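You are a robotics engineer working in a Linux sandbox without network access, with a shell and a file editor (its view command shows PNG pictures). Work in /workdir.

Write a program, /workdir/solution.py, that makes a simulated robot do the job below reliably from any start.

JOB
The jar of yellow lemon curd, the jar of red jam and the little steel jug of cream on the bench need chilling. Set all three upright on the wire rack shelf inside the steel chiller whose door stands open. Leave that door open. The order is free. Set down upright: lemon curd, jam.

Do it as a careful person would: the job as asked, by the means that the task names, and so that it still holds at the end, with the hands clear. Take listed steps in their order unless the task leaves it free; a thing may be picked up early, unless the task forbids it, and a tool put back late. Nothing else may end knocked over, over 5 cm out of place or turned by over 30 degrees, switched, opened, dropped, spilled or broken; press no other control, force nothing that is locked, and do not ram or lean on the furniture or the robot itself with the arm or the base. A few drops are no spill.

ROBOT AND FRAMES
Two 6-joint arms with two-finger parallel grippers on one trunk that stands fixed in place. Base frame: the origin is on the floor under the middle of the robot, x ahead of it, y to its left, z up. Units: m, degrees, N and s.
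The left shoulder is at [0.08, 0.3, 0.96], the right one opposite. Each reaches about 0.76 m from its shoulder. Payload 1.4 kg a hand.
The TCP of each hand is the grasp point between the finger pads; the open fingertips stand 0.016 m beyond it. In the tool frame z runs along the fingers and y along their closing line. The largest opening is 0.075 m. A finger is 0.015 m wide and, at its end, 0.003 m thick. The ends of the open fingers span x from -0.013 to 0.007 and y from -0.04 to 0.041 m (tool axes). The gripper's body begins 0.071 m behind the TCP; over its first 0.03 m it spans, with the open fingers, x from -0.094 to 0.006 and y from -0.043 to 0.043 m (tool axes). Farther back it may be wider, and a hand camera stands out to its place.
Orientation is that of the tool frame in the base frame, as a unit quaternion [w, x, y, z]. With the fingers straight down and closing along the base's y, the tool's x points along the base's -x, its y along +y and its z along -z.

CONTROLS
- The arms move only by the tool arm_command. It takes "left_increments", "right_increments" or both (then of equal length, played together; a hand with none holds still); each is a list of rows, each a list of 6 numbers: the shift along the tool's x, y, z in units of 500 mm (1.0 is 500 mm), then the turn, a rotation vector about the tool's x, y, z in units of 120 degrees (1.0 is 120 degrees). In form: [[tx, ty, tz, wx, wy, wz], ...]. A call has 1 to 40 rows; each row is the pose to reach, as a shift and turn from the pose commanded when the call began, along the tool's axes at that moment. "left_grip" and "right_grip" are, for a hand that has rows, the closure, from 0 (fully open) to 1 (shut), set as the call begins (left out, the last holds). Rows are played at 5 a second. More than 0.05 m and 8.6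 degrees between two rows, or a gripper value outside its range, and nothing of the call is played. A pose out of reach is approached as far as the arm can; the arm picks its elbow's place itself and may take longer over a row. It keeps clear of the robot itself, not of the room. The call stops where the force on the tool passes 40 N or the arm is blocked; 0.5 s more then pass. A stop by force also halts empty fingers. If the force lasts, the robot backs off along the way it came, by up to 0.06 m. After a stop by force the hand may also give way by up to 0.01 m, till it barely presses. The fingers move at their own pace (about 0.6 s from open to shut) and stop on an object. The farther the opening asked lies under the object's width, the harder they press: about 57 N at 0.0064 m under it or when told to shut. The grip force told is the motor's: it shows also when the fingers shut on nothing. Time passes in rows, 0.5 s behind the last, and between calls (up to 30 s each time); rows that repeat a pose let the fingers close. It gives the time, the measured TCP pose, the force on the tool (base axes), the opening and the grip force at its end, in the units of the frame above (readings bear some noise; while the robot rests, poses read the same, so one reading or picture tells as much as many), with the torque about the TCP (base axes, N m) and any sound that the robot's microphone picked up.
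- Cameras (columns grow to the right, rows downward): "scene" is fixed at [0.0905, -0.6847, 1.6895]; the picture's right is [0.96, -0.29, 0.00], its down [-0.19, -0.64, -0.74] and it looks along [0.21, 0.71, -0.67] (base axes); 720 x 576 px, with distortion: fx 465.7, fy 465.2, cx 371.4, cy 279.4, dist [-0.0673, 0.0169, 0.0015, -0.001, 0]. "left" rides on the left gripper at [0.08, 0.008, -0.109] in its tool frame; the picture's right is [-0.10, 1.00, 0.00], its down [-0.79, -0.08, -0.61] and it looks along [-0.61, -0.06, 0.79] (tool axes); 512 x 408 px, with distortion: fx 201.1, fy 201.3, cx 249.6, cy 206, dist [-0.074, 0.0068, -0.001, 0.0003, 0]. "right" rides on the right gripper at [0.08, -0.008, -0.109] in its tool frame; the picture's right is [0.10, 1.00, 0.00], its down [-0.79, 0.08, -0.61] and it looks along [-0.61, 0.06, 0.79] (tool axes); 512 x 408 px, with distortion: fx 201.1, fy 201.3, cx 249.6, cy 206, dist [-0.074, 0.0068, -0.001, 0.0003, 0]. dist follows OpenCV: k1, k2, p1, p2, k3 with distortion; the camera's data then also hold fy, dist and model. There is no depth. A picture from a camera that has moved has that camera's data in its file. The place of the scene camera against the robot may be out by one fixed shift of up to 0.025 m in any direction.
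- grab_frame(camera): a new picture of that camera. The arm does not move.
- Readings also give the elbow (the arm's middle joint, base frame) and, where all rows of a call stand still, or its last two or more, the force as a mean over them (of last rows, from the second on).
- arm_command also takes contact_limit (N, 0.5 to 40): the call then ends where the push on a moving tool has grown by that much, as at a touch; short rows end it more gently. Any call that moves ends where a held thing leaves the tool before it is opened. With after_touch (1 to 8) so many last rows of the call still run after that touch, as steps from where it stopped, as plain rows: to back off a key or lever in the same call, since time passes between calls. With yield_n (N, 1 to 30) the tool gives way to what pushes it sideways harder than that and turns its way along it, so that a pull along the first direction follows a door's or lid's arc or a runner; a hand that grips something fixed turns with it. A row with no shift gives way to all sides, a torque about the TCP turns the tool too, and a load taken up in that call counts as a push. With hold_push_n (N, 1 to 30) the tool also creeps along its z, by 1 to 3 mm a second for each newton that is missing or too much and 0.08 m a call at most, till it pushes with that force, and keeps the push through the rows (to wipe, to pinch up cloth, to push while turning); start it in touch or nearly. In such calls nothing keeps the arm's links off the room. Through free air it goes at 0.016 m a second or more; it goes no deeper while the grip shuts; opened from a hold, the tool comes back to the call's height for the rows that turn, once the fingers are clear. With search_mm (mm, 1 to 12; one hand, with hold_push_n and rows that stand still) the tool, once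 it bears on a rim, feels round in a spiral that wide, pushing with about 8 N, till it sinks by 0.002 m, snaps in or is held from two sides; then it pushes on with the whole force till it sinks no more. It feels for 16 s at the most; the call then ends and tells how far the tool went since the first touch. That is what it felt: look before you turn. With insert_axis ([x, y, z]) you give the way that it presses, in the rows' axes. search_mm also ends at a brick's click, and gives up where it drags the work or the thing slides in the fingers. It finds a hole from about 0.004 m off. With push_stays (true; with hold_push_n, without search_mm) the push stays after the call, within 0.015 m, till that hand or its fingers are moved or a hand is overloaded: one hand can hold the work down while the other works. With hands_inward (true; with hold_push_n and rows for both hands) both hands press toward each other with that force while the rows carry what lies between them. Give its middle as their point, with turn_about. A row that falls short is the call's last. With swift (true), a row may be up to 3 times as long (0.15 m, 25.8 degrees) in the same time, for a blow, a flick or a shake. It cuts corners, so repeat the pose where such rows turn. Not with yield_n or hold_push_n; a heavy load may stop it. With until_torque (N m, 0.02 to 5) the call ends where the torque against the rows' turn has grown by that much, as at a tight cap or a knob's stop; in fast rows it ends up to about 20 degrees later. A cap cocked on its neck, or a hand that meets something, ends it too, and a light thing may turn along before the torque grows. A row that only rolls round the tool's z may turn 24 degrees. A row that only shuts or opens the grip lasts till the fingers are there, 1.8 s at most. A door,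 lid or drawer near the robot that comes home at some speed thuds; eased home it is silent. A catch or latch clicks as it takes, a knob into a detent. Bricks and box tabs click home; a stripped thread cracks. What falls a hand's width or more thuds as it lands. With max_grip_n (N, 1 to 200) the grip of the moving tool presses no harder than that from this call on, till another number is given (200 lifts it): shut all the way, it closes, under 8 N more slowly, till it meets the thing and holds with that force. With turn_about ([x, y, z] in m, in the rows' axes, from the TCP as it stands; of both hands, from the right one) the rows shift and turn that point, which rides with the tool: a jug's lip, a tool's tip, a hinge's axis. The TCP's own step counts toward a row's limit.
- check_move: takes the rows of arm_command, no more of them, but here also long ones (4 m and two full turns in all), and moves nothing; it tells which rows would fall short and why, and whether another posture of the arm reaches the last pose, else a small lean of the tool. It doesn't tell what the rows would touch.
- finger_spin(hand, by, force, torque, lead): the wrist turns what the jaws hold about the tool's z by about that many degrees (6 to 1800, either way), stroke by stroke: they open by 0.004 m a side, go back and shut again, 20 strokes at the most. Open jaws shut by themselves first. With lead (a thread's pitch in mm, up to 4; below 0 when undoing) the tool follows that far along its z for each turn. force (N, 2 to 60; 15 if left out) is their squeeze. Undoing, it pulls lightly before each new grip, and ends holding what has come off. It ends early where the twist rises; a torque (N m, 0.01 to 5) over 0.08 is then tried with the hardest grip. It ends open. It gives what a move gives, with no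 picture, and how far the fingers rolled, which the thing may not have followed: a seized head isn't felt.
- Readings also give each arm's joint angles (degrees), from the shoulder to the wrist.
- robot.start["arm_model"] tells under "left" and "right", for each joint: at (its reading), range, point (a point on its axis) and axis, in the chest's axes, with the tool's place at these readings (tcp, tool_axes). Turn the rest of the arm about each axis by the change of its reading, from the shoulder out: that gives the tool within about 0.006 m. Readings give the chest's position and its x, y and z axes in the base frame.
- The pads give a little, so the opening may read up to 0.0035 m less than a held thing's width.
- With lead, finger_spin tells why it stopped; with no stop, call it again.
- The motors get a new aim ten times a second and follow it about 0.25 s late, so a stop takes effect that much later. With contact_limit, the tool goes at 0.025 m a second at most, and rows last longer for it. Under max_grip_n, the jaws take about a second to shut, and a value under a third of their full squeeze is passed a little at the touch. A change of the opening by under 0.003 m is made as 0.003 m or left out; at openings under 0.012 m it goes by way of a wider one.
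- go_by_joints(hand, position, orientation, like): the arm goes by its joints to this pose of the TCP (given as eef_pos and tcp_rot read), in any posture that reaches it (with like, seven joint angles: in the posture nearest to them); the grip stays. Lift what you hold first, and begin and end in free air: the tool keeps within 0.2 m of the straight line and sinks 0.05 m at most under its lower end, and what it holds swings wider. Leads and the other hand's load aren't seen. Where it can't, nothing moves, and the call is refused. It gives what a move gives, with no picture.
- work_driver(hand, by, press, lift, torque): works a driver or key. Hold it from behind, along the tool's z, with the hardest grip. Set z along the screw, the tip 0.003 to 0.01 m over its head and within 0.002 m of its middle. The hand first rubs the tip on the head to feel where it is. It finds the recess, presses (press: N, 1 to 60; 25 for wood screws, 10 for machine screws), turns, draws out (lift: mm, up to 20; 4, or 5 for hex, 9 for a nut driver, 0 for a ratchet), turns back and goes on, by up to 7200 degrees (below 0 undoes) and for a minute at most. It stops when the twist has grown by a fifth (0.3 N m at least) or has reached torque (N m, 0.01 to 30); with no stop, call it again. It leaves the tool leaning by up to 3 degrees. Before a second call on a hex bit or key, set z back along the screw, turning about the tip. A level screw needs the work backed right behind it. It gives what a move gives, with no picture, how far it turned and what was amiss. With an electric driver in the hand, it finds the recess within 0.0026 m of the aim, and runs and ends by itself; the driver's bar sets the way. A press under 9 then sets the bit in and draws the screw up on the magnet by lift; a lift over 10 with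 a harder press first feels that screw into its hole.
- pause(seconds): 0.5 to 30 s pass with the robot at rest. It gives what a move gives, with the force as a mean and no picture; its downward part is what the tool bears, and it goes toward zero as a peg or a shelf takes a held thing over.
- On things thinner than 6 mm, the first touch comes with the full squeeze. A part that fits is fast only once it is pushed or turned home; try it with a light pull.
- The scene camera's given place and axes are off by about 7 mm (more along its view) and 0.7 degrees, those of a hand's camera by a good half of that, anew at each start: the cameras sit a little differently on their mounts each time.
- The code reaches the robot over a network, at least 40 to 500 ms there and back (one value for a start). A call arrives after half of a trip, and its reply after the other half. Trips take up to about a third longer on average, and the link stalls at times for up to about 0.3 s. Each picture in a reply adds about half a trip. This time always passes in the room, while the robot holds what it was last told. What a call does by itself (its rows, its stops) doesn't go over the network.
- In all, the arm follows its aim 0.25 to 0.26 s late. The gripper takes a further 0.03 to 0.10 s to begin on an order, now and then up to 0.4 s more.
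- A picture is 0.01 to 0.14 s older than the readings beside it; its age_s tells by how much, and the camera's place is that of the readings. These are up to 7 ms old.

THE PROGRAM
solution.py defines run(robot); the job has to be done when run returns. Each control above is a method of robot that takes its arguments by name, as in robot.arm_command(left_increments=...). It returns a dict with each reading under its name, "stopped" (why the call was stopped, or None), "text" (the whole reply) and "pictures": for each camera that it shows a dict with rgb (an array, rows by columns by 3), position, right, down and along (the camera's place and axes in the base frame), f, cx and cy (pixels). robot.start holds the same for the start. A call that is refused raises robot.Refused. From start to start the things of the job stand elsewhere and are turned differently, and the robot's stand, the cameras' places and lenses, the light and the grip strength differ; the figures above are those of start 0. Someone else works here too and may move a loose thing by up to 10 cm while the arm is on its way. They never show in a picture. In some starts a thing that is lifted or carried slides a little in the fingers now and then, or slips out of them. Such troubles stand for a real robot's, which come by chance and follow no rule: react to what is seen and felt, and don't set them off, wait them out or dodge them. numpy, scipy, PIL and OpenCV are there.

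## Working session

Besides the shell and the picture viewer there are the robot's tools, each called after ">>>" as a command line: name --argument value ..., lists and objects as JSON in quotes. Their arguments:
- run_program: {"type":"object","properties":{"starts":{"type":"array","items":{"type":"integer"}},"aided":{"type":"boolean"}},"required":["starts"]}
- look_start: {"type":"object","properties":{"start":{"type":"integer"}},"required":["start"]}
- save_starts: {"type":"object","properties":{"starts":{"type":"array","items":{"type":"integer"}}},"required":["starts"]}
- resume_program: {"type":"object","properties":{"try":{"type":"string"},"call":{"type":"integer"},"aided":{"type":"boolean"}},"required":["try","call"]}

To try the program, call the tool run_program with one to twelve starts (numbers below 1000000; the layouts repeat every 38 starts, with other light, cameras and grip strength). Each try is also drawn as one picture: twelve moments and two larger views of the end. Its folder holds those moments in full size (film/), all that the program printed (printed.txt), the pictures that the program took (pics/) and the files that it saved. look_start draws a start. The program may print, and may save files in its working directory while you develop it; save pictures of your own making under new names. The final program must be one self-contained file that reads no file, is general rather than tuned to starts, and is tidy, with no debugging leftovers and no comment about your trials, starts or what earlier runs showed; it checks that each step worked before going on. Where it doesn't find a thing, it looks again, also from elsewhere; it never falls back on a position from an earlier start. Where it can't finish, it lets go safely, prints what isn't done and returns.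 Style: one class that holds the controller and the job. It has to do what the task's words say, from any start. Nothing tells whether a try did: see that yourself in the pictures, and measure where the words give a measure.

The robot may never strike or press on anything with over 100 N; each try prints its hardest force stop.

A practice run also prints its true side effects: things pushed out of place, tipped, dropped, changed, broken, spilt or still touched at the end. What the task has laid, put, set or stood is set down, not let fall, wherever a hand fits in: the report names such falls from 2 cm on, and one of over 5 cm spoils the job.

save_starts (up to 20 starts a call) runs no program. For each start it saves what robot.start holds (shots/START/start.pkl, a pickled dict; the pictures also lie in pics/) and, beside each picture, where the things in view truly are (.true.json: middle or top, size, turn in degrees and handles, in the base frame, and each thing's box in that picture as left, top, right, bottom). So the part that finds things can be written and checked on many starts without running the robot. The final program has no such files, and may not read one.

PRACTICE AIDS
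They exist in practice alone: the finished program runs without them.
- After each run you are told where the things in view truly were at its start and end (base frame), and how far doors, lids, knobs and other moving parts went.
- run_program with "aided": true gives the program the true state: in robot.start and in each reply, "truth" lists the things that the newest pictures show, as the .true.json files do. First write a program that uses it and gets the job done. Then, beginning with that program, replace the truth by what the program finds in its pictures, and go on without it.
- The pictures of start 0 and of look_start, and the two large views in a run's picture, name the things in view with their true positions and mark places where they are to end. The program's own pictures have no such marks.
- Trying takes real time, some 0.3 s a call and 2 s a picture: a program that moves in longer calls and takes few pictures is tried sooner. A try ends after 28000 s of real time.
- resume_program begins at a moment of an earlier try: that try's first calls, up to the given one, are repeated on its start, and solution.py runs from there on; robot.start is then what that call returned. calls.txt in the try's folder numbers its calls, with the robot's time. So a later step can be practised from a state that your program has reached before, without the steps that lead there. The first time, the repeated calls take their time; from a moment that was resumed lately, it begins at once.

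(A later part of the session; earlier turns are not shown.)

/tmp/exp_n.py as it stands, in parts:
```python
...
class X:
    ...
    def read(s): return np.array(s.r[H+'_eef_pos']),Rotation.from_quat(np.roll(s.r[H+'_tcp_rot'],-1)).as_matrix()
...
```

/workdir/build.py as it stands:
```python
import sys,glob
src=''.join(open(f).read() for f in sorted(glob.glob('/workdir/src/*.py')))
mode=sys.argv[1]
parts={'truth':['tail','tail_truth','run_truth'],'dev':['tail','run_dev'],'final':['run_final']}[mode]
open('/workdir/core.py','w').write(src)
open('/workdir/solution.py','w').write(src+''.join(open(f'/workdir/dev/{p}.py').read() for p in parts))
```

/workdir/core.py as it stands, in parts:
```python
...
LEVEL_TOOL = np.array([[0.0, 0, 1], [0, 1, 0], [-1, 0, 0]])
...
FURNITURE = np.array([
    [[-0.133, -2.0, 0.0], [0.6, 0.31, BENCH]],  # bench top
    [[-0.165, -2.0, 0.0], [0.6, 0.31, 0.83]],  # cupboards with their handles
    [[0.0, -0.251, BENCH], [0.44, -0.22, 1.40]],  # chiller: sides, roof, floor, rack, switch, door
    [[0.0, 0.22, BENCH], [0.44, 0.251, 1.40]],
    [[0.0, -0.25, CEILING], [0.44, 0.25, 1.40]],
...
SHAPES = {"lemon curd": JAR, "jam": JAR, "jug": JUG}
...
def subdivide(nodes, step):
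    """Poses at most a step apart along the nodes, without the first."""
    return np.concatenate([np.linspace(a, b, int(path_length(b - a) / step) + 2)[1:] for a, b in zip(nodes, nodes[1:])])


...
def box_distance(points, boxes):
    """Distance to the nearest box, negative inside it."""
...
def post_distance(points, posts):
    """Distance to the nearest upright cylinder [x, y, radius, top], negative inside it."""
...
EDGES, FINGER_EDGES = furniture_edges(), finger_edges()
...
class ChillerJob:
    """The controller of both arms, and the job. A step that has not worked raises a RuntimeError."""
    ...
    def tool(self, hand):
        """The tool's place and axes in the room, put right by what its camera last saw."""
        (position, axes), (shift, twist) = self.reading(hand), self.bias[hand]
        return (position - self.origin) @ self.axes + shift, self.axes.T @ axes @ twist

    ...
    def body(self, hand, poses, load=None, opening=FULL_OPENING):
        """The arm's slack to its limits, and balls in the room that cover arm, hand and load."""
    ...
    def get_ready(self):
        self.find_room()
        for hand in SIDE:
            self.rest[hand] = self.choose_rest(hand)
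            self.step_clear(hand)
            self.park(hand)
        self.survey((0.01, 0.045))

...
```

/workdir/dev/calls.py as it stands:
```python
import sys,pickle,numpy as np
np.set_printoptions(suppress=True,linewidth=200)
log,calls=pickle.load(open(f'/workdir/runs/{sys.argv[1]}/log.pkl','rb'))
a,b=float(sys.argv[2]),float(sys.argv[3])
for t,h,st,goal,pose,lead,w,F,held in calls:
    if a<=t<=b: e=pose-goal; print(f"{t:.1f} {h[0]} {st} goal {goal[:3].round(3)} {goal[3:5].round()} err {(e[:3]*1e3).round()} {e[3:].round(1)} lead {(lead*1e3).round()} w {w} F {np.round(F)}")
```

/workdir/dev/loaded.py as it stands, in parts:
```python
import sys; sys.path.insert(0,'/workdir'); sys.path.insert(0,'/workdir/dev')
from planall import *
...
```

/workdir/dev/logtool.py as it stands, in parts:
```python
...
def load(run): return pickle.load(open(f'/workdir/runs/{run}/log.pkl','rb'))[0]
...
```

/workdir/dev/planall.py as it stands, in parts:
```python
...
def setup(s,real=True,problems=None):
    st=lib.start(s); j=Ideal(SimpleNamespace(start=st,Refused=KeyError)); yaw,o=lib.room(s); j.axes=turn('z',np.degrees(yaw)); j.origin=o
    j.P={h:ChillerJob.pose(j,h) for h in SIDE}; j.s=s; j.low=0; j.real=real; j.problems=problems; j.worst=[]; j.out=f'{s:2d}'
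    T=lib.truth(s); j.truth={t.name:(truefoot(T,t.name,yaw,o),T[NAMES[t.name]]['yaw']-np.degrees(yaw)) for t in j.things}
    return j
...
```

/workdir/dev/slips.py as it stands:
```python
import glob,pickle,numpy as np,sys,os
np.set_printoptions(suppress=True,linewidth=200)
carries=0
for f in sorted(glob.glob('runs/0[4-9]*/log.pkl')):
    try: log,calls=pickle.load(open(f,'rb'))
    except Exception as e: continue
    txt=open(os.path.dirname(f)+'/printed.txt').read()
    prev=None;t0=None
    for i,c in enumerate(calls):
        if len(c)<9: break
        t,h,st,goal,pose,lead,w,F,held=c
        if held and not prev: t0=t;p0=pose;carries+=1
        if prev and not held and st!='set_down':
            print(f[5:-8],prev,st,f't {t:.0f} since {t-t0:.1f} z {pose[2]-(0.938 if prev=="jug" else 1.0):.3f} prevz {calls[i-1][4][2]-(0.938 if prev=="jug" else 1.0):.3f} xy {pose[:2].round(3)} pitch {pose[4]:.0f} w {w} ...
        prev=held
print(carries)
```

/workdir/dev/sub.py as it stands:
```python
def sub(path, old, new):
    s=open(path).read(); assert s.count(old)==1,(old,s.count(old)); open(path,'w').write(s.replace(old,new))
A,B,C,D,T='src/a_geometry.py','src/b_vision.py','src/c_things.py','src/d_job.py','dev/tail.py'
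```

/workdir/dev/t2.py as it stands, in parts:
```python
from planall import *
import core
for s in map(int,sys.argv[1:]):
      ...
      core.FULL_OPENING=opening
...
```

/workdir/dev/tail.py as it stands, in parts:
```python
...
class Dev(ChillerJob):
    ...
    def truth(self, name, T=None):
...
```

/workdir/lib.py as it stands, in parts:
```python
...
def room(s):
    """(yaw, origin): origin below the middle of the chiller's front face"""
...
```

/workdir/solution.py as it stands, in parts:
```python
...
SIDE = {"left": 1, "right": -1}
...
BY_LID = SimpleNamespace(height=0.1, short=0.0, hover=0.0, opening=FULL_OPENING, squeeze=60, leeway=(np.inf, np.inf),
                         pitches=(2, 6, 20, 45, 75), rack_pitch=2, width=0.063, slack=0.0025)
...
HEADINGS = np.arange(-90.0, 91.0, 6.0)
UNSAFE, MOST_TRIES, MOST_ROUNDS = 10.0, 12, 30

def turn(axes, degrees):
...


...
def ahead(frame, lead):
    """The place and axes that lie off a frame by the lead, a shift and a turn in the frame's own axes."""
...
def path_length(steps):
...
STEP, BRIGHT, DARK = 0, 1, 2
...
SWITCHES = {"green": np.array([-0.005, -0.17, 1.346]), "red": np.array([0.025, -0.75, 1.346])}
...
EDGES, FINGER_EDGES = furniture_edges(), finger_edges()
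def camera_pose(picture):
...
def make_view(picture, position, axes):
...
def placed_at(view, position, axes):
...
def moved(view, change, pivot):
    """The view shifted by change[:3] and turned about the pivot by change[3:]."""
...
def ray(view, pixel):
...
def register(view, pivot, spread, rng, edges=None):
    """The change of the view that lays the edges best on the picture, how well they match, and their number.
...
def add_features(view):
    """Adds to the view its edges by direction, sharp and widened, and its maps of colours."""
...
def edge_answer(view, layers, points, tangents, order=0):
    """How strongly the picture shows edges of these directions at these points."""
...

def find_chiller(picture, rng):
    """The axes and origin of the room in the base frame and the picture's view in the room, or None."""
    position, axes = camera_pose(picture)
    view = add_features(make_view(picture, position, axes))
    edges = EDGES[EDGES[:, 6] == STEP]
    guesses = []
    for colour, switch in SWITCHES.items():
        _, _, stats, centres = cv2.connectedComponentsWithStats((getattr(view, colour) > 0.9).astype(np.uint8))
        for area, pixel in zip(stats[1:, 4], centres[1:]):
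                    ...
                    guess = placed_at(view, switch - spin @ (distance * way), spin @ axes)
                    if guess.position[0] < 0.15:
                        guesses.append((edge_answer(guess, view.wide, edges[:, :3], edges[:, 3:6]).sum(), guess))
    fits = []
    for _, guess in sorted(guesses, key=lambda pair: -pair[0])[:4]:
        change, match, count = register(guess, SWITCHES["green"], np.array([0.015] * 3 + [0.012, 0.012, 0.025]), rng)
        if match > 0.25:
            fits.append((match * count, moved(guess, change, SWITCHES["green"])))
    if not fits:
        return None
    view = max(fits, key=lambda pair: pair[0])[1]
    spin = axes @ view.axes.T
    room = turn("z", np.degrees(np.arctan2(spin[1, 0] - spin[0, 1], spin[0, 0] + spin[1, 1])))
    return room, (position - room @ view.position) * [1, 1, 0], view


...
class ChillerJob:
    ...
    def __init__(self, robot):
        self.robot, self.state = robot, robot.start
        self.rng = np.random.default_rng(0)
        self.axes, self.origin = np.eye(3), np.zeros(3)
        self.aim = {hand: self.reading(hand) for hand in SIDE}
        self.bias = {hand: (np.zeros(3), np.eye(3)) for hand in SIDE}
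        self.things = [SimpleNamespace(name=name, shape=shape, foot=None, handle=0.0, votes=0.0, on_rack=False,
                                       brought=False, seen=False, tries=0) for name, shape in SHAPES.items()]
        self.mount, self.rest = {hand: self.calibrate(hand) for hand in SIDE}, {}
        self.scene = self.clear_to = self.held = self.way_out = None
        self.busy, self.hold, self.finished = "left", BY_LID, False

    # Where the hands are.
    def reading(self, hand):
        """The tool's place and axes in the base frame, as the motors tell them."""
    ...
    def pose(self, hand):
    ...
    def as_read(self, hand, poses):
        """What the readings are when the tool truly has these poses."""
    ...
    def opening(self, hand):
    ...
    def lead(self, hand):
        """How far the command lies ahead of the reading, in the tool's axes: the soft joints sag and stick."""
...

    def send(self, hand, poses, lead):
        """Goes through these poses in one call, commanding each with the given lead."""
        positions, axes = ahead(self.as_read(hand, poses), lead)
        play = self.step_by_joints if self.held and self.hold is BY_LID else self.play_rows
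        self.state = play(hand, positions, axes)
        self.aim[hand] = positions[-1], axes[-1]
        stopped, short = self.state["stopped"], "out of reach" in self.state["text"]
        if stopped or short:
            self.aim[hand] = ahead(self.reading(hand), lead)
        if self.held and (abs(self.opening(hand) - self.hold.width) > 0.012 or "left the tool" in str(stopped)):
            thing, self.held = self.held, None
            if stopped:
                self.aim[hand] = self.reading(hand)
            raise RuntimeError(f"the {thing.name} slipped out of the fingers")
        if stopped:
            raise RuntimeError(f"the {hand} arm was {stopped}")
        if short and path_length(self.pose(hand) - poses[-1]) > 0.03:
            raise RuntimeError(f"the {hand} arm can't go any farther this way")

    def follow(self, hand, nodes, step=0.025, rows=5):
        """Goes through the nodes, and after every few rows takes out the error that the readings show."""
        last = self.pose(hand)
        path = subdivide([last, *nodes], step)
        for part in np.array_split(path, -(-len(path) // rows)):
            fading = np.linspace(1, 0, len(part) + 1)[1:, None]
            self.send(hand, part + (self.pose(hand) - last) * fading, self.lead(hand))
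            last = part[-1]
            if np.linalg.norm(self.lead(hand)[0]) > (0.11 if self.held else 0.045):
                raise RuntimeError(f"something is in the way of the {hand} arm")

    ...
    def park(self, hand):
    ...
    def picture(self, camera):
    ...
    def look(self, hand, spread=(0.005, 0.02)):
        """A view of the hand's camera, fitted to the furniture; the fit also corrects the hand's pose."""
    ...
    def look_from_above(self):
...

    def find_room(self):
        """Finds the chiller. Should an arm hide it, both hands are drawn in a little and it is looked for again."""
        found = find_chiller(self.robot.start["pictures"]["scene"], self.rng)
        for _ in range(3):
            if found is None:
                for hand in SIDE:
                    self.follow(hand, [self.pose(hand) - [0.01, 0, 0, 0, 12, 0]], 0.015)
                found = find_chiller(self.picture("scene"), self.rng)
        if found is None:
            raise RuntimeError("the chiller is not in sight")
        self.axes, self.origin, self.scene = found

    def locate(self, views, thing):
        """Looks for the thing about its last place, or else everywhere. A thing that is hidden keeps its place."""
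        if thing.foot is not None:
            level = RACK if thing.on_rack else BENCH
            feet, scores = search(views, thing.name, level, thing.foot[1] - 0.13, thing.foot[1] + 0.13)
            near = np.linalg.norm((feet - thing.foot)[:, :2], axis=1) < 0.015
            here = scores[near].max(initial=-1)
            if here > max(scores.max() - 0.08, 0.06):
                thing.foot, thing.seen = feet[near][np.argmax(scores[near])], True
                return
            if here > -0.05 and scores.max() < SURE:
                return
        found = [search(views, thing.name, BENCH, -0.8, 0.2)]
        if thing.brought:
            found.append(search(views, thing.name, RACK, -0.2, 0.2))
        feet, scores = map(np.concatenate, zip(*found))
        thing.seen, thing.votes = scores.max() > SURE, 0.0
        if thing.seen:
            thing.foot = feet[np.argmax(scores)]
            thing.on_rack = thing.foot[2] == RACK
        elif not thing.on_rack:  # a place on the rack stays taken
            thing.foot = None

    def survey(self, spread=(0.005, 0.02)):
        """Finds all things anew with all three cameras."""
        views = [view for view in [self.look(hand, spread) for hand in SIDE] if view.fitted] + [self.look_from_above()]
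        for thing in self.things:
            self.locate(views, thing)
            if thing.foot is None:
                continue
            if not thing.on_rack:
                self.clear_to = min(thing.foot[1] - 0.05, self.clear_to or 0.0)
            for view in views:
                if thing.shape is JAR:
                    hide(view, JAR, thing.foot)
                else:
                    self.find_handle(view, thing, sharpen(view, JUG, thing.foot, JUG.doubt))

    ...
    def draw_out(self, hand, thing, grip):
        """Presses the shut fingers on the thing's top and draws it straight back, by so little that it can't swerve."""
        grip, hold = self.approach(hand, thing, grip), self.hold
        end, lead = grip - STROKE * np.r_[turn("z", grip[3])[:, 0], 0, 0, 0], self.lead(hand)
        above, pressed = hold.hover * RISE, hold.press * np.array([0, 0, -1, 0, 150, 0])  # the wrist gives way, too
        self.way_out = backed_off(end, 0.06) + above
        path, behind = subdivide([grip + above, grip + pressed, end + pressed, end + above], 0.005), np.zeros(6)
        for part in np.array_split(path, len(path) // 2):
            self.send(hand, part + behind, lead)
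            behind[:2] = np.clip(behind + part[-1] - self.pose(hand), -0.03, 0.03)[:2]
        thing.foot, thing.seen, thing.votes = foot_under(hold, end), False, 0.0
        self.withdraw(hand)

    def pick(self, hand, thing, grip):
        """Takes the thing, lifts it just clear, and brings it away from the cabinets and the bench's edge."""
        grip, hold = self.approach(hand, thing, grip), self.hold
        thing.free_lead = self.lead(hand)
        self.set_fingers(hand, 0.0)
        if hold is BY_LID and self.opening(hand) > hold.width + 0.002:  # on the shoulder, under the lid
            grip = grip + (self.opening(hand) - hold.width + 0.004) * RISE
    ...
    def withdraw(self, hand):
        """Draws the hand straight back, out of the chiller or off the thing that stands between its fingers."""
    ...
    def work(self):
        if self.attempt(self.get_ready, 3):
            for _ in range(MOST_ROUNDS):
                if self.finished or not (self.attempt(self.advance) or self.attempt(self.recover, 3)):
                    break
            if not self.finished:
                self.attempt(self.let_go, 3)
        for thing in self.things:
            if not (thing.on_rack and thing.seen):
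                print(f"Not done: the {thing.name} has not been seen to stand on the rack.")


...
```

```bash
cd /workdir && python dev/slips.py; grep -l "was stopped" runs/0[4-6]*/printed.txt; python dev/calls.py 066_start1034 322 338 | cut -c1-170
```

```text
042_start103 jug pick t 369 since 2.6 z 0.010 prevz 0.009 xy [-0.051 -0.394] pitch 33 w 0.0115 wprev 0.0374
042_start103 jug pick t 424 since 2.7 z 0.011 prevz 0.009 xy [-0.052 -0.398] pitch 33 w 0.0115 wprev 0.0388
042_start103 jug pick t 590 since 2.5 z 0.009 prevz 0.009 xy [-0.052 -0.407] pitch 33 w 0.0112 wprev 0.0371
042_start103 jug pick t 646 since 2.5 z 0.012 prevz 0.009 xy [-0.051 -0.411] pitch 32 w 0.0109 wprev 0.0371
042_start113 jug pick t 361 since 12.2 z 0.087 prevz 0.023 xy [-0.015 -0.343] pitch 17 w 0.02 wprev 0.0364
042_start113 jug pick t 589 since 11.4 z 0.076 prevz 0.015 xy [-0.028 -0.344] pitch 18 w 0.0146 wprev 0.0348
042_start82 jam put t 150 since 10.3 z 0.110 prevz 0.027 xy [-0.065 -0.448] pitch -4 w 0.0 wprev 0.063
042_start82 jam put t 197 since 8.7 z 0.098 prevz 0.022 xy [-0.065 -0.436] pitch -2 w 0.0 wprev 0.0628
043_start90 jug pick t 255 since 4.5 z 0.043 prevz 0.012 xy [-0.049 -0.354] pitch 14 w 0.0337 wprev 0.0485
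043_start91 jam pick t 196 since 7.7 z 0.073 prevz 0.014 xy [-0.074 -0.536] pitch -3 w 0.0 wprev 0.0636
043_start92 lemon curd put t 70 since 8.9 z 0.116 prevz 0.052 xy [-0.067  0.093] pitch -3 w 0.0 wprev 0.063
043_start92 jug put t 263 since 12.0 z 0.166 prevz 0.132 xy [-0.068 -0.02 ] pitch 13 w 0.0295 wprev 0.0475
043_start95 jug put t 227 since 6.8 z 0.070 prevz 0.046 xy [-0.068 -0.09 ] pitch 15 w 0.0258 wprev 0.046
049_start104 lemon curd pick t 204 since 6.4 z 0.071 prevz 0.015 xy [-0.043 -0.175] pitch -1 w 0.0076 wprev 0.0631
049_start86 jam put t 156 since 10.1 z 0.097 prevz 0.050 xy [-0.074 -0.402] pitch -2 w 0.0 wprev 0.0634
049_start86 jug put t 279 since 5.8 z 0.072 prevz 0.027 xy [-0.07  -0.143] pitch 9 w 0.0356 wprev 0.0464
049_start86 jug put t 332 since 7.1 z 0.079 prevz 0.027 xy [-0.069 -0.101] pitch 13 w 0.0256 wprev 0.0479
052_start111 jam put t 322 since 9.6 z 0.114 prevz 0.056 xy [-0.077 -0.443] pitch -5 w 0.0 wprev 0.0633
052_start111 jam put t 367 since 9.6 z 0.108 prevz 0.069 xy [-0.08  -0.442] pitch -9 w 0.0 wprev 0.064
052_start112 jam put t 74 since 8.2 z 0.110 prevz 0.026 xy [-0.068 -0.244] pitch 1 w 0.0 wprev 0.0629
052_start112 jug pick t 273 since 4.0 z 0.038 prevz 0.010 xy [-0.083 -0.136] pitch 9 w 0.0158 wprev 0.0465
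052_start127 lemon curd put t 79 since 10.7 z 0.149 prevz 0.088 xy [-0.065  0.095] pitch -1 w 0.0 wprev 0.0637
053_start119 jug put t 314 since 6.3 z 0.062 prevz 0.033 xy [-0.075 -0.091] pitch 9 w 0.025 wprev 0.0471
053_start127 jug put t 95 since 7.9 z 0.114 prevz 0.030 xy [-0.075 -0.125] pitch 10 w 0.0269 wprev 0.0495
053_start127 lemon curd pick t 182 since 7.7 z 0.065 prevz 0.021 xy [-0.045  0.066] pitch -1 w 0.0 wprev 0.0623
053_start89 jug pick t 164 since 3.9 z 0.042 prevz 0.016 xy [-0.072 -0.143] pitch 9 w 0.0196 wprev 0.0482
055_start146 jug put t 214 since 6.8 z 0.054 prevz 0.036 xy [-0.075 -0.065] pitch 14 w 0.0139 wprev 0.0455
055_start157 lemon curd put t 146 since 5.9 z 0.082 prevz 0.029 xy [-0.068  0.053] pitch -3 w 0.0 wprev 0.0627
055_start157 jug pick t 329 since 2.8 z 0.036 prevz 0.016 xy [-0.059 -0.118] pitch 10 w 0.0343 wprev 0.0477
055_start165 jam put t 465 since 12.8 z 0.075 prevz 0.020 xy [-0.058 -0.225] pitch -1 w 0.0 wprev 0.0632
055_start203 lemon curd put t 175 since 7.9 z 0.078 prevz 0.025 xy [-0.069  0.052] pitch -1 w 0.0 wprev 0.0636
064_start1011 lemon curd put t 66 since 10.2 z 0.158 prevz 0.113 xy [-0.066 -0.128] pitch -7 w 0.0 wprev 0.0642
064_start1013 lemon curd pick t 62 since 4.8 z 0.058 prevz 0.012 xy [-0.094 -0.284] pitch -2 w 0.0 wprev 0.0636
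064_start1013 jam put t 338 since 8.3 z 0.089 prevz 0.046 xy [-0.078 -0.518] pitch -7 w 0.0 wprev 0.0647
064_start1018 jam put t 166 since 6.9 z 0.125 prevz 0.076 xy [-0.071 -0.494] pitch -2 w 0.0 wprev 0.0633
064_start1018 jam put t 207 since 7.4 z 0.113 prevz 0.033 xy [-0.054 -0.48 ] pitch -1 w 0.0 wprev 0.0621
064_start1023 lemon curd pick t 66 since 6.7 z 0.066 prevz 0.011 xy [-0.044 -0.231] pitch 1 w 0.0 wprev 0.0629
066_start1034 jug pick t 216 since 3.6 z 0.037 prevz 0.012 xy [-0.08  -0.192] pitch 43 w 0.0207 wprev 0.0503
066_start1034 jug put t 336 since 21.7 z 0.169 prevz 0.132 xy [-0.065  0.105] pitch 12 w 0.0378 wprev 0.048
265
runs/053_start127/printed.txt
runs/057_start1015/printed.txt
runs/065_start1026/printed.txt
runs/066_start1026/printed.txt
322.1 l put goal [-0.058 -0.178  1.015] [-58.  16.] err [-2.  2. -7.] [ 0.4  0.7 -1. ] lead [-8.  1. -2.] w 0.0484 F [-0. -1. -5.]
323.5 l put goal [-0.056 -0.157  1.033] [-67.  16.] err [-1. -1.  2.] [-0.2 -0.2 -0.4] lead [-16.   1.  -1.] w 0.0484 F [-2.  0. -5.]
324.9 l put goal [-0.055 -0.125  1.038] [-70.  16.] err [ 3. -3.  7.] [-0.2 -1.   0.4] lead [-14.   2.  -1.] w 0.0484 F [ 3. -3. -2.]
326.2 l put goal [-0.054 -0.082  1.029] [-68.  15.] err [1. 2. 3.] [0.1 0.  0.4] lead [-6. -0. -3.] w 0.048 F [ 2. -1. -1.]
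327.6 l put goal [-0.057 -0.053  1.036] [-59.  15.] err [-1. -2. -2.] [-0.6  0.1 -0.4] lead [-4. -2. -1.] w 0.048 F [ 3. -1.  0.]
329.1 l put goal [-0.06  -0.024  1.042] [-50.  15.] err [-1.  0.  0.] [-0.1 -0.1  0.5] lead [-6.  1. -2.] w 0.048 F [ 4. -0.  2.]
330.6 l put goal [-0.063  0.004  1.049] [-40.  14.] err [ 1. -1.  2.] [-0.3 -0.1  0.1] lead [-6.  1. -2.] w 0.048 F [ 2. -1. -2.]
332.0 l put goal [-0.066  0.033  1.055] [-31.  14.] err [-0.  1. -0.] [0.4 0.1 0.5] lead [-4.  1. -2.] w 0.048 F [ 3. -0.  1.]
333.3 l put goal [-0.069  0.062  1.062] [-22.  14.] err [-1. -1. -3.] [ 0.   0.5 -0.2] lead [-4.  0. -2.] w 0.048 F [ 0. -0. -2.]
334.7 l put goal [-0.069  0.086  1.076] [-12.  14.] err [-2.  1. -5.] [-0.2  0.7  0.2] lead [-7.  2. -2.] w 0.048 F [-0.  1. -4.]
336.1 l put goal [-0.067  0.104  1.098] [-4. 14.] err [ 2.  1. 10.] [ 0.1 -2.2  0.5] lead [-13.   1.  -1.] w 0.0378 F [-1.  2.  1.]
```

```bash
cd /workdir && cat > /tmp/edit.py <<'E'
from dev.sub import *
import re
src=open(C).read() if isinstance(C,str) and C.endswith('.py') else None
old=src[src.index('def find_chiller('):src.index('    if not fits:\n        return None')]
new='''def switch_guesses(view, switch, area, pixel):
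    """Where the view may stand in the room if this spot of colour is the switch, the likeliest first."""
    edges, way, guesses = EDGES[EDGES[:, 6] == STEP], ray(view, pixel), []
    for distance in (switch[2] + np.arange(-0.03, 0.031, 0.01) - view.position[2]) / way[2]:
        if distance > 0.1 and 1e-4 < area * (distance / view.focal[0]) ** 2 < 1.2e-3:
            guesses += [placed_at(view, switch - spin @ (distance * way), spin @ view.axes)
                        for spin in turn("z", np.arange(-90, 90, 2.0)[:, None])]
    in_front = [guess for guess in guesses if guess.position[0] < 0.15]
    return sorted(in_front, key=lambda guess: -edge_answer(guess, view.wide, edges[:, :3], edges[:, 3:6]).sum())


def find_chiller(picture, rng):
    """The axes and origin of the room in the base frame and the picture's view in the room, or None."""
    position, axes = camera_pose(picture)
    view, fits = add_features(make_view(picture, position, axes)), []
    for colour, switch in SWITCHES.items():
        _, _, stats, centres = cv2.connectedComponentsWithStats((getattr(view, colour) > 0.9).astype(np.uint8))
        for area, pixel in zip(stats[1:, 4], centres[1:]):
            for guess in switch_guesses(view, switch, area, pixel)[:2]:
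                change, match, count = register(guess, switch, np.array([0.015] * 3 + [0.012, 0.012, 0.025]), rng)
                if match > 0.39:
                    fits.append((match * count, moved(guess, change, switch)))
'''
sub(C,old,new)
src=open(D).read()
old=src[src.index('    def find_room(self):'):src.index('    def locate(self')]
new='''    def find_room(self):
        """Finds the chiller. Should an arm hide it, both hands are drawn in a little and it is looked for again."""
        found = find_chiller(self.picture("scene"), self.rng)
        if found is None:
            for hand in SIDE:
                self.follow(hand, [self.pose(hand) - [0.01, 0, 0, 0, 12, 0]], 0.015)
            raise RuntimeError("the chiller is not in sight")
        self.axes, self.origin, self.scene = found

'''
sub(D,old,new)
old=src[src.index('    def send(self'):src.index('    def follow(self')]
new='''    def command(self, hand, poses, lead):
        """Goes through these poses in one call, each with the given lead. Gives False if the arm fell short."""
        positions, axes = ahead(self.as_read(hand, poses), lead)
        play = self.step_by_joints if self.held and self.hold is BY_LID else self.play_rows
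        self.state = play(hand, positions, axes)
        reached = not self.state["stopped"] and "out of reach" not in self.state["text"]
        self.aim[hand] = (positions[-1], axes[-1]) if reached else ahead(self.reading(hand), lead)
        return reached

    def send(self, hand, poses, lead):
        """Commands the poses, and checks that the load is still held and that the arm has met nothing."""
        start = self.pose(hand)
        reached, stopped = self.command(hand, poses, lead), self.state["stopped"]
        if self.held and (abs(self.opening(hand) - self.hold.width) > 0.012 or "left the tool" in str(stopped)):
            thing, self.held = self.held, None
            if stopped:
                self.aim[hand] = self.reading(hand)
            raise RuntimeError(f"the {thing.name} slipped out of the fingers")
        if stopped:
            self.knocks += 1
            self.command(hand, start[None], lead)
            raise RuntimeError(f"the {hand} arm was {stopped}")
        if not reached and path_length(self.pose(hand) - poses[-1]) > 0.03:
            raise RuntimeError(f"the {hand} arm can't go any farther this way")

'''
sub(D,old,new)
sub(D,'''        self.busy, self.hold, self.finished = "left", BY_LID, False
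''','''        self.busy, self.hold, self.knocks, self.finished = "left", BY_LID, 0, False
''')
sub(D,'''        views = [view for view in [self.look(hand, spread) for hand in SIDE] if view.fitted] + [self.look_from_above()]
        for thing in self.things:
''','''        views = [view for view in [self.look(hand, spread) for hand in SIDE] if view.fitted]
        if not views and self.clear_to is None:
            raise RuntimeError("the hands' cameras don't see the furniture where the scene camera does")
        views.append(self.look_from_above())
        for thing in self.things:
''')
sub(D,'''        self.withdraw(hand)
        self.park(hand)

    def attempt(self, step, times=1):
        """Whether the step has worked within so many tries."""
        for _ in range(times):
''','''        self.withdraw(hand)
        if self.knocks < MOST_KNOCKS:
            self.park(hand)

    def attempt(self, step, times=1):
        """Whether the step has worked within so many tries."""
        for _ in range(times):
''')
sub(D,'''        if self.attempt(self.get_ready, 3):
            for _ in range(MOST_ROUNDS):
                if self.finished or not (self.attempt(self.advance) or self.attempt(self.recover, 3)):
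                    break
''','''        if self.attempt(self.get_ready, 4):
            for _ in range(MOST_ROUNDS):
                going = self.attempt(self.advance) or self.attempt(self.recover, 3)
                if self.finished or not going or self.knocks >= MOST_KNOCKS:
                    break
''')
sub(A,'UNSAFE, MOST_TRIES, MOST_ROUNDS = 10.0, 12, 30','UNSAFE, MOST_TRIES, MOST_ROUNDS, MOST_KNOCKS = 10.0, 12, 30, 4')
E
cat dev/sub.py; PYTHONPATH=$PYTHONPATH:/workdir python /tmp/edit.py && python build.py final && awk 'length>120' solution.py | wc -l; grep -h "look survey" runs/06[4]*/log.txt | awk '{print $5,$6}' | sort | uniq -c; for d in runs/05[2-5]* runs/064*; do [ -f $d/log.txt ] && grep "look survey" $d/log.txt | head -2 | awk '{printf "%s ",$6} END{print ""}'; done | sort | uniq -c
```

```text
def sub(path, old, new):
    s=open(path).read(); assert s.count(old)==1,(old,s.count(old)); open(path,'w').write(s.replace(old,new))
A,B,C,D,T='src/a_geometry.py','src/b_vision.py','src/c_things.py','src/d_job.py','dev/tail.py'
0
    136 left True
    136 right True
     44 True True 
```

```bash
cd /workdir && python - <<'E'
from dev.sub import *
sub(D,'''        if not views and self.clear_to is None:
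''','''        if not views:
''')
E
python build.py final; cat > dev/rooms2.py <<'E'
# the whole first look on saved starts: room, camera mounts, rest poses, the things from the scene view alone
import sys,os,pickle,time,numpy as np,cv2
sys.path.insert(0,'/workdir'); os.chdir('/workdir')
from core import *
import lib
part=int(sys.argv[1]); out={}
for s in sorted(map(int,os.listdir('shots')))[part::2]:
    st=lib.start(s);rng=np.random.default_rng(1)
    try: yaw,o=lib.room(s)
    except Exception as e: yaw,o=lib.room(s%38)
    t0=time.process_time(); r=find_chiller(st['pictures']['scene'],rng); dt=time.process_time()-t0
    if r is None: print(s,'NONE',flush=True); continue
    dy=np.degrees(np.arctan2(r[0][1,0],r[0][0,0])-yaw); do=np.linalg.norm(r[1]-o)
    if abs(dy)>1.2 or do>.025: print(s,round(dy,2),((r[1]-o)@r[0]).round(3),flush=True)
    out[s]=(dy,do,dt,r[0],r[1],r[2].position,r[2].axes)
pickle.dump(out,open(f'/tmp/roomsb{part}.pkl','wb'))
print(np.percentile([(abs(v[0]),v[1],v[2]) for v in out.values()],[50,95,100],axis=0).round(3))
E
(OMP_NUM_THREADS=1 python dev/rooms2.py 0) > /tmp/r0.txt 2>&1 &
(OMP_NUM_THREADS=1 python dev/rooms2.py 1) > /tmp/r1.txt 2>&1; wait; cat /tmp/r0.txt /tmp/r1.txt; cat dev/planall.py
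```

```text
2012 0.87 [-0.029  0.     0.   ]
[[0.223 0.009 2.031]
 [0.676 0.016 3.778]
 [1.151 0.029 4.977]]
75 1.32 [-0.02   0.017  0.   ]
2091 -0.56 [ 0.02  -0.018  0.   ]
[[0.266 0.009 1.841]
 [0.681 0.019 3.407]
 [1.32  0.027 5.389]]
import sys,time,pickle,copy; sys.path.insert(0,'/workdir')
from core import *
import lib
from t2 import truefoot,NAMES
np.set_printoptions(suppress=True,linewidth=200,precision=3)
class Ideal(ChillerJob):
    def calibrate(self,h): return None
    def pose(self,h): return self.P[h].copy()
    def follow(self,h,n,*a): self.P[h]=np.array(n[-1]); self.low=min(self.low,0)
    def settle(self,h,g,*a): self.P[h]=np.array(g)
    def send(self,h,p,l): self.P[h]=np.array(p[-1])
    def set_fingers(self,h,c): pass
    def opening(self,h): return getattr(self.hold,'width',0)
    def find_room(self): pass
    def survey(self,*a):
        for t in self.things: t.seen=True
        self.clear_to=min([t.foot[1]-.05 for t in self.things if not t.on_rack]+[self.clear_to or 0])
    def look(self,*a): pass
    def locate(self,v,t): t.seen=True
    def look_closely(self,h,t): return True
    def measure_sag(self,h): return 0.002
    def route(self,h,goal,wary=False):
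        if self.problems is not None: self.problems.append(copy.deepcopy((self.s,h,goal,wary,self.P,self.things,self.held and self.held.name,self.clear_to,self.axes,self.origin)))
        r=super().route(h,goal,wary) if self.real else [goal]
        if self.real:
            g=self.gaps(h,subdivide([self.P[h],*r],.005),self.obstacles(self.held),self.held); self.worst.append((g.min(),g.min(0).argmin(),min(g[0].min(),g[-1].min())))
        return r
    def pick(self,h,t,grip):
        self.now=t; self.g=self.gaps(h,grip[None],self.obstacles(t),opening=self.hold.opening).min(); super().pick(h,t,grip)
    def draw_out(self,h,t,grip):
        m=self.move; g=self.gaps(h,grip[None],self.obstacles(t),opening=0.0)
        self.out+=f' | {t.name[:3]} {h[0]} {m.risk:.2f} DRAW h{grip[3]:.0f} p{grip[4]:.0f} g{(g*1e3).round().astype(int).tolist()}'
        super().draw_out(h,t,grip)
    def put(self,h,target):
        t=self.held; m=self.move; g2=self.gaps(h,target[None],self.obstacles(t)).min()
        self.out+=f' | {t.name[:3]} {h[0]} {m.risk:.2f} h{m.grip[3]:.0f} p{m.grip[4]:.0f} g{self.g*1e3:.0f} {"" if target[2]>RACK else "RELAY"}y{target[1]:.2f} h{target[3]:.0f} g{g2*1e3:.0f}'
        super().put(h,target)
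    def plan(self,first=None): self.move=super().plan(first); return self.move
def setup(s,real=True,problems=None):
    st=lib.start(s); j=Ideal(SimpleNamespace(start=st,Refused=KeyError)); yaw,o=lib.room(s); j.axes=turn('z',np.degrees(yaw)); j.origin=o
    j.P={h:ChillerJob.pose(j,h) for h in SIDE}; j.s=s; j.low=0; j.real=real; j.problems=problems; j.worst=[]; j.out=f'{s:2d}'
    T=lib.truth(s); j.truth={t.name:(truefoot(T,t.name,yaw,o),T[NAMES[t.name]]['yaw']-np.degrees(yaw)) for t in j.things}
    return j
def play(j):
    j.get_ready_survey=j.survey; j.survey=lambda *a:None; j.get_ready(); del j.survey
    for t in j.things: t.foot,t.handle=j.truth[t.name]
    j.survey()
    for _ in range(9):
        if j.finished: break
        j.attempt(j.advance)
if __name__=='__main__':
  real=sys.argv[1]=='real'; problems=[]
  for s in [int(a) for a in sys.argv[2:]] or lib.STARTS:
    t0=time.time(); j=setup(s,real,problems); play(j)
    print(j.out,'' if j.finished else 'UNFINISHED',*([f'routes {min(j.worst)[0]*1e3:.0f}/{min(j.worst)[1]}/{min(j.worst)[2]*1e3:.0f}'] if real else []),f'{time.time()-t0:.0f}s',flush=True)
  if len(sys.argv)==2: pickle.dump(problems,open('/tmp/problems.pkl','wb'))
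```

```bash
cd /workdir && cat > dev/first.py <<'E'
import sys,os,pickle,time; sys.path.insert(0,'/workdir'); sys.path.insert(0,'/workdir/dev'); os.chdir('/workdir')
from planall import *
import core
R={**pickle.load(open('/tmp/roomsb0.pkl','rb')),**pickle.load(open('/tmp/roomsb1.pkl','rb'))}
part=int(sys.argv[1]); out={}
class First(Ideal):
    def follow(self,h,n,*a):
        path=subdivide([self.P[h],*n],0.008); pos,ax=self.as_read(h,path)
        t=self.true; tp=(pos-t.origin)@t.axes
        poses=np.c_[tp,Rotation.from_matrix(t.axes.T@ax@LEVEL_TOOL.T).as_euler("ZXY",degrees=True)[:,[0,2,1]]]
        slack,c,r=t.body(h,poses)
        posts=[(*f[:2],0.038 if k!='jug' else 0.045,f[2]+SHAPES[k].height) for k,(f,_) in t.truth.items()]
        g=(np.minimum(box_distance(c,FURNITURE),post_distance(c,posts))-r)
        self.G.append((h,g[0].min(),g.min(),int(g.min(0).argmin()),g[-1].min()))
        self.P[h]=np.array(n[-1])
    def survey(self,*a): pass
for s in sorted(R)[part::2]:
    st=lib.start(s)
    try: true=setup(s)
    except Exception: true=setup(s%38)
    j=First(SimpleNamespace(start=st,Refused=KeyError)); j.axes,j.origin=R[s][3],R[s][4]
    j.P={h:ChillerJob.pose(j,h) for h in SIDE}; j.true=true; j.G=[]; j.s=s; j.real=True; j.problems=None; j.worst=[]
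    try: j.get_ready()
    except RuntimeError as e: print(s,e)
    cal=[]
    for h in SIDE:
        p=st['pictures'][h]; (position,axes),(tcp,tool)=camera_pose(p),j.reading(h)
        view=make_view(p,(position-tcp)@tool,tool.T@axes)
        change,match,_=register(view,np.zeros(3),np.full(6,0.003),j.rng,FINGER_EDGES); cal.append((match,*change[:3]))
    out[s]=(j.G,cal)
pickle.dump(out,open(f'/tmp/first{part}.pkl','wb'))
E
(time OMP_NUM_THREADS=1 python dev/first.py 0) > /tmp/r0.txt 2>&1 &
(OMP_NUM_THREADS=1 python dev/first.py 1) > /tmp/r1.txt 2>&1; wait; cat /tmp/r0.txt /tmp/r1.txt
cat > /tmp/an3.py <<'E'
import pickle,numpy as np
np.set_printoptions(suppress=True,linewidth=200,precision=1)
R={**pickle.load(open('/tmp/first0.pkl','rb')),**pickle.load(open('/tmp/first1.pkl','rb'))}
m=[(min(g[2] for g in G),s,G) for s,(G,c) in R.items()]
for a,s,G in sorted(m,key=lambda x:x[0])[:14]: print(s,s%38,[(g[0][0],round(g[1]*1e3),round(g[2]*1e3),g[3],round(g[4]*1e3)) for g in G])
print(np.percentile([x[0]*1e3 for x in m],[0,5,25,50]))
c=np.array([c for G,c in R.values()]).reshape(-1,4)
print(np.percentile(c*[100,1e3,1e3,1e3],[0,1,5,50,95,99,100],axis=0))
E
python /tmp/an3.py
```

```text
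real	3m12.772s
user	3m5.708s
sys	0m1.401s
2007 31 [('l', -7, -7, 36, 98), ('l', 102, 102, 36, 191), ('r', 24, 24, 32, 118), ('r', 122, 122, 28, 249)]
2083 31 [('l', -7, -7, 36, 98), ('l', 105, 105, 36, 191), ('r', 23, 23, 32, 118), ('r', 122, 122, 28, 249)]
31 31 [('l', -7, -7, 36, 98), ('l', 105, 105, 36, 193), ('r', 23, 23, 32, 118), ('r', 122, 122, 28, 249)]
2121 31 [('l', -7, -7, 36, 98), ('l', 102, 102, 36, 193), ('r', 24, 24, 32, 119), ('r', 122, 122, 28, 249)]
69 31 [('l', -7, -7, 36, 98), ('l', 105, 105, 36, 191), ('r', 23, 23, 32, 118), ('r', 122, 122, 28, 249)]
2045 31 [('l', -6, -6, 36, 98), ('l', 103, 103, 36, 192), ('r', 23, 23, 32, 118), ('r', 122, 122, 28, 249)]
16 16 [('l', 66, 66, 26, 116), ('l', 115, 115, 36, 232), ('r', -1, -1, 10, 94), ('r', 99, 99, 45, 247)]
70 32 [('l', 21, 21, 10, 71), ('l', 76, 76, 10, 212), ('r', -1, -1, 10, 94), ('r', 99, 99, 45, 247)]
2084 32 [('l', 21, 21, 10, 55), ('l', 59, 59, 10, 212), ('r', -1, -1, 10, 118), ('r', 121, 121, 28, 247)]
32 32 [('l', 21, 21, 10, 55), ('l', 59, 59, 10, 212), ('r', 0, 0, 10, 93), ('r', 99, 99, 45, 247)]
2122 32 [('l', 21, 21, 10, 71), ('l', 76, 76, 10, 212), ('r', 0, 0, 10, 118), ('r', 121, 121, 28, 247)]
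2008 32 [('l', 18, 18, 10, 35), ('l', 41, 41, 10, 211), ('r', 0, 0, 10, 118), ('r', 121, 121, 28, 247)]
2106 16 [('l', 66, 66, 26, 116), ('l', 116, 116, 36, 233), ('r', 0, 0, 10, 119), ('r', 122, 122, 28, 247)]
12 12 [('l', 21, 21, 10, 71), ('l', 76, 76, 10, 248), ('r', 0, 0, 10, 121), ('r', 124, 124, 28, 247)]
[-6.9 -0.3 18.1 24.5]
[[ 26.8 -10.   -7.6  -9.9]
 [ 42.8  -8.5  -4.7  -7.5]
 [ 52.8  -6.3  -3.7  -4.9]
 [ 68.1  -0.7   0.4  -0.3]
 [ 77.6   4.3   4.5   5.6]
 [ 81.2   6.    6.3   7.8]
 [ 83.6   9.    7.7   9.2]]
```

```bash
cd /workdir && python build.py dev && python - <<'E'
import pickle,numpy as np
np.set_printoptions(suppress=True,linewidth=200,precision=1)
R={**pickle.load(open('/tmp/first0.pkl','rb')),**pickle.load(open('/tmp/first1.pkl','rb'))}
c={s:np.array(v[1])*[100,1e3,1e3,1e3] for s,v in R.items()}
for s in sorted(c,key=lambda s:c[s][:,0].min())[:6]: print('match',s,s%38,c[s].tolist().__repr__()[:0],c[s].ravel())
for s in sorted(c,key=lambda s:-np.linalg.norm(c[s][0,1:]))[:6]: print('left',s,s%38,c[s].ravel())
E
```

```text
match 2049 35  [70.6 -4.7  0.2  4.5 26.8 -7.5 -0.5  8.4]
match 2103 13  [31.6 -9.4 -1.   9.2 73.8 -2.6  1.4 -1.6]
match 2003 27  [57.8 -5.1  4.5  7.3 31.9 -4.8 -2.5 -0.1]
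match 17 17  [55.4  2.7  0.6 -0.9 41.6 -8.2 -2.9  5.8]
match 2032 18  [78.3 -0.6  2.8  0.5 42.5 -0.5  7.7 -7.3]
match 2 2  [78.5 -1.7 -5.2  1.1 43.7  7.1 -0.6 -4.3]
left 2103 13 [31.6 -9.4 -1.   9.2 73.8 -2.6  1.4 -1.6]
left 2063 11 [53.5 -8.7 -5.4  5.4 69.5 -2.8  1.3  2.5]
left 2137 9 [56.2 -4.6 -3.8  8.7 68.3 -4.4  0.9  0.2]
left 2033 19 [47.9 -9.   3.3  4.3 71.2 -3.9 -1.  -0.3]
left 10 10 [51.3 -7.5  3.8  6.  63.5 -4.   6.  -3.1]
left 2003 27 [57.8 -5.1  4.5  7.3 31.9 -4.8 -2.5 -0.1]
```

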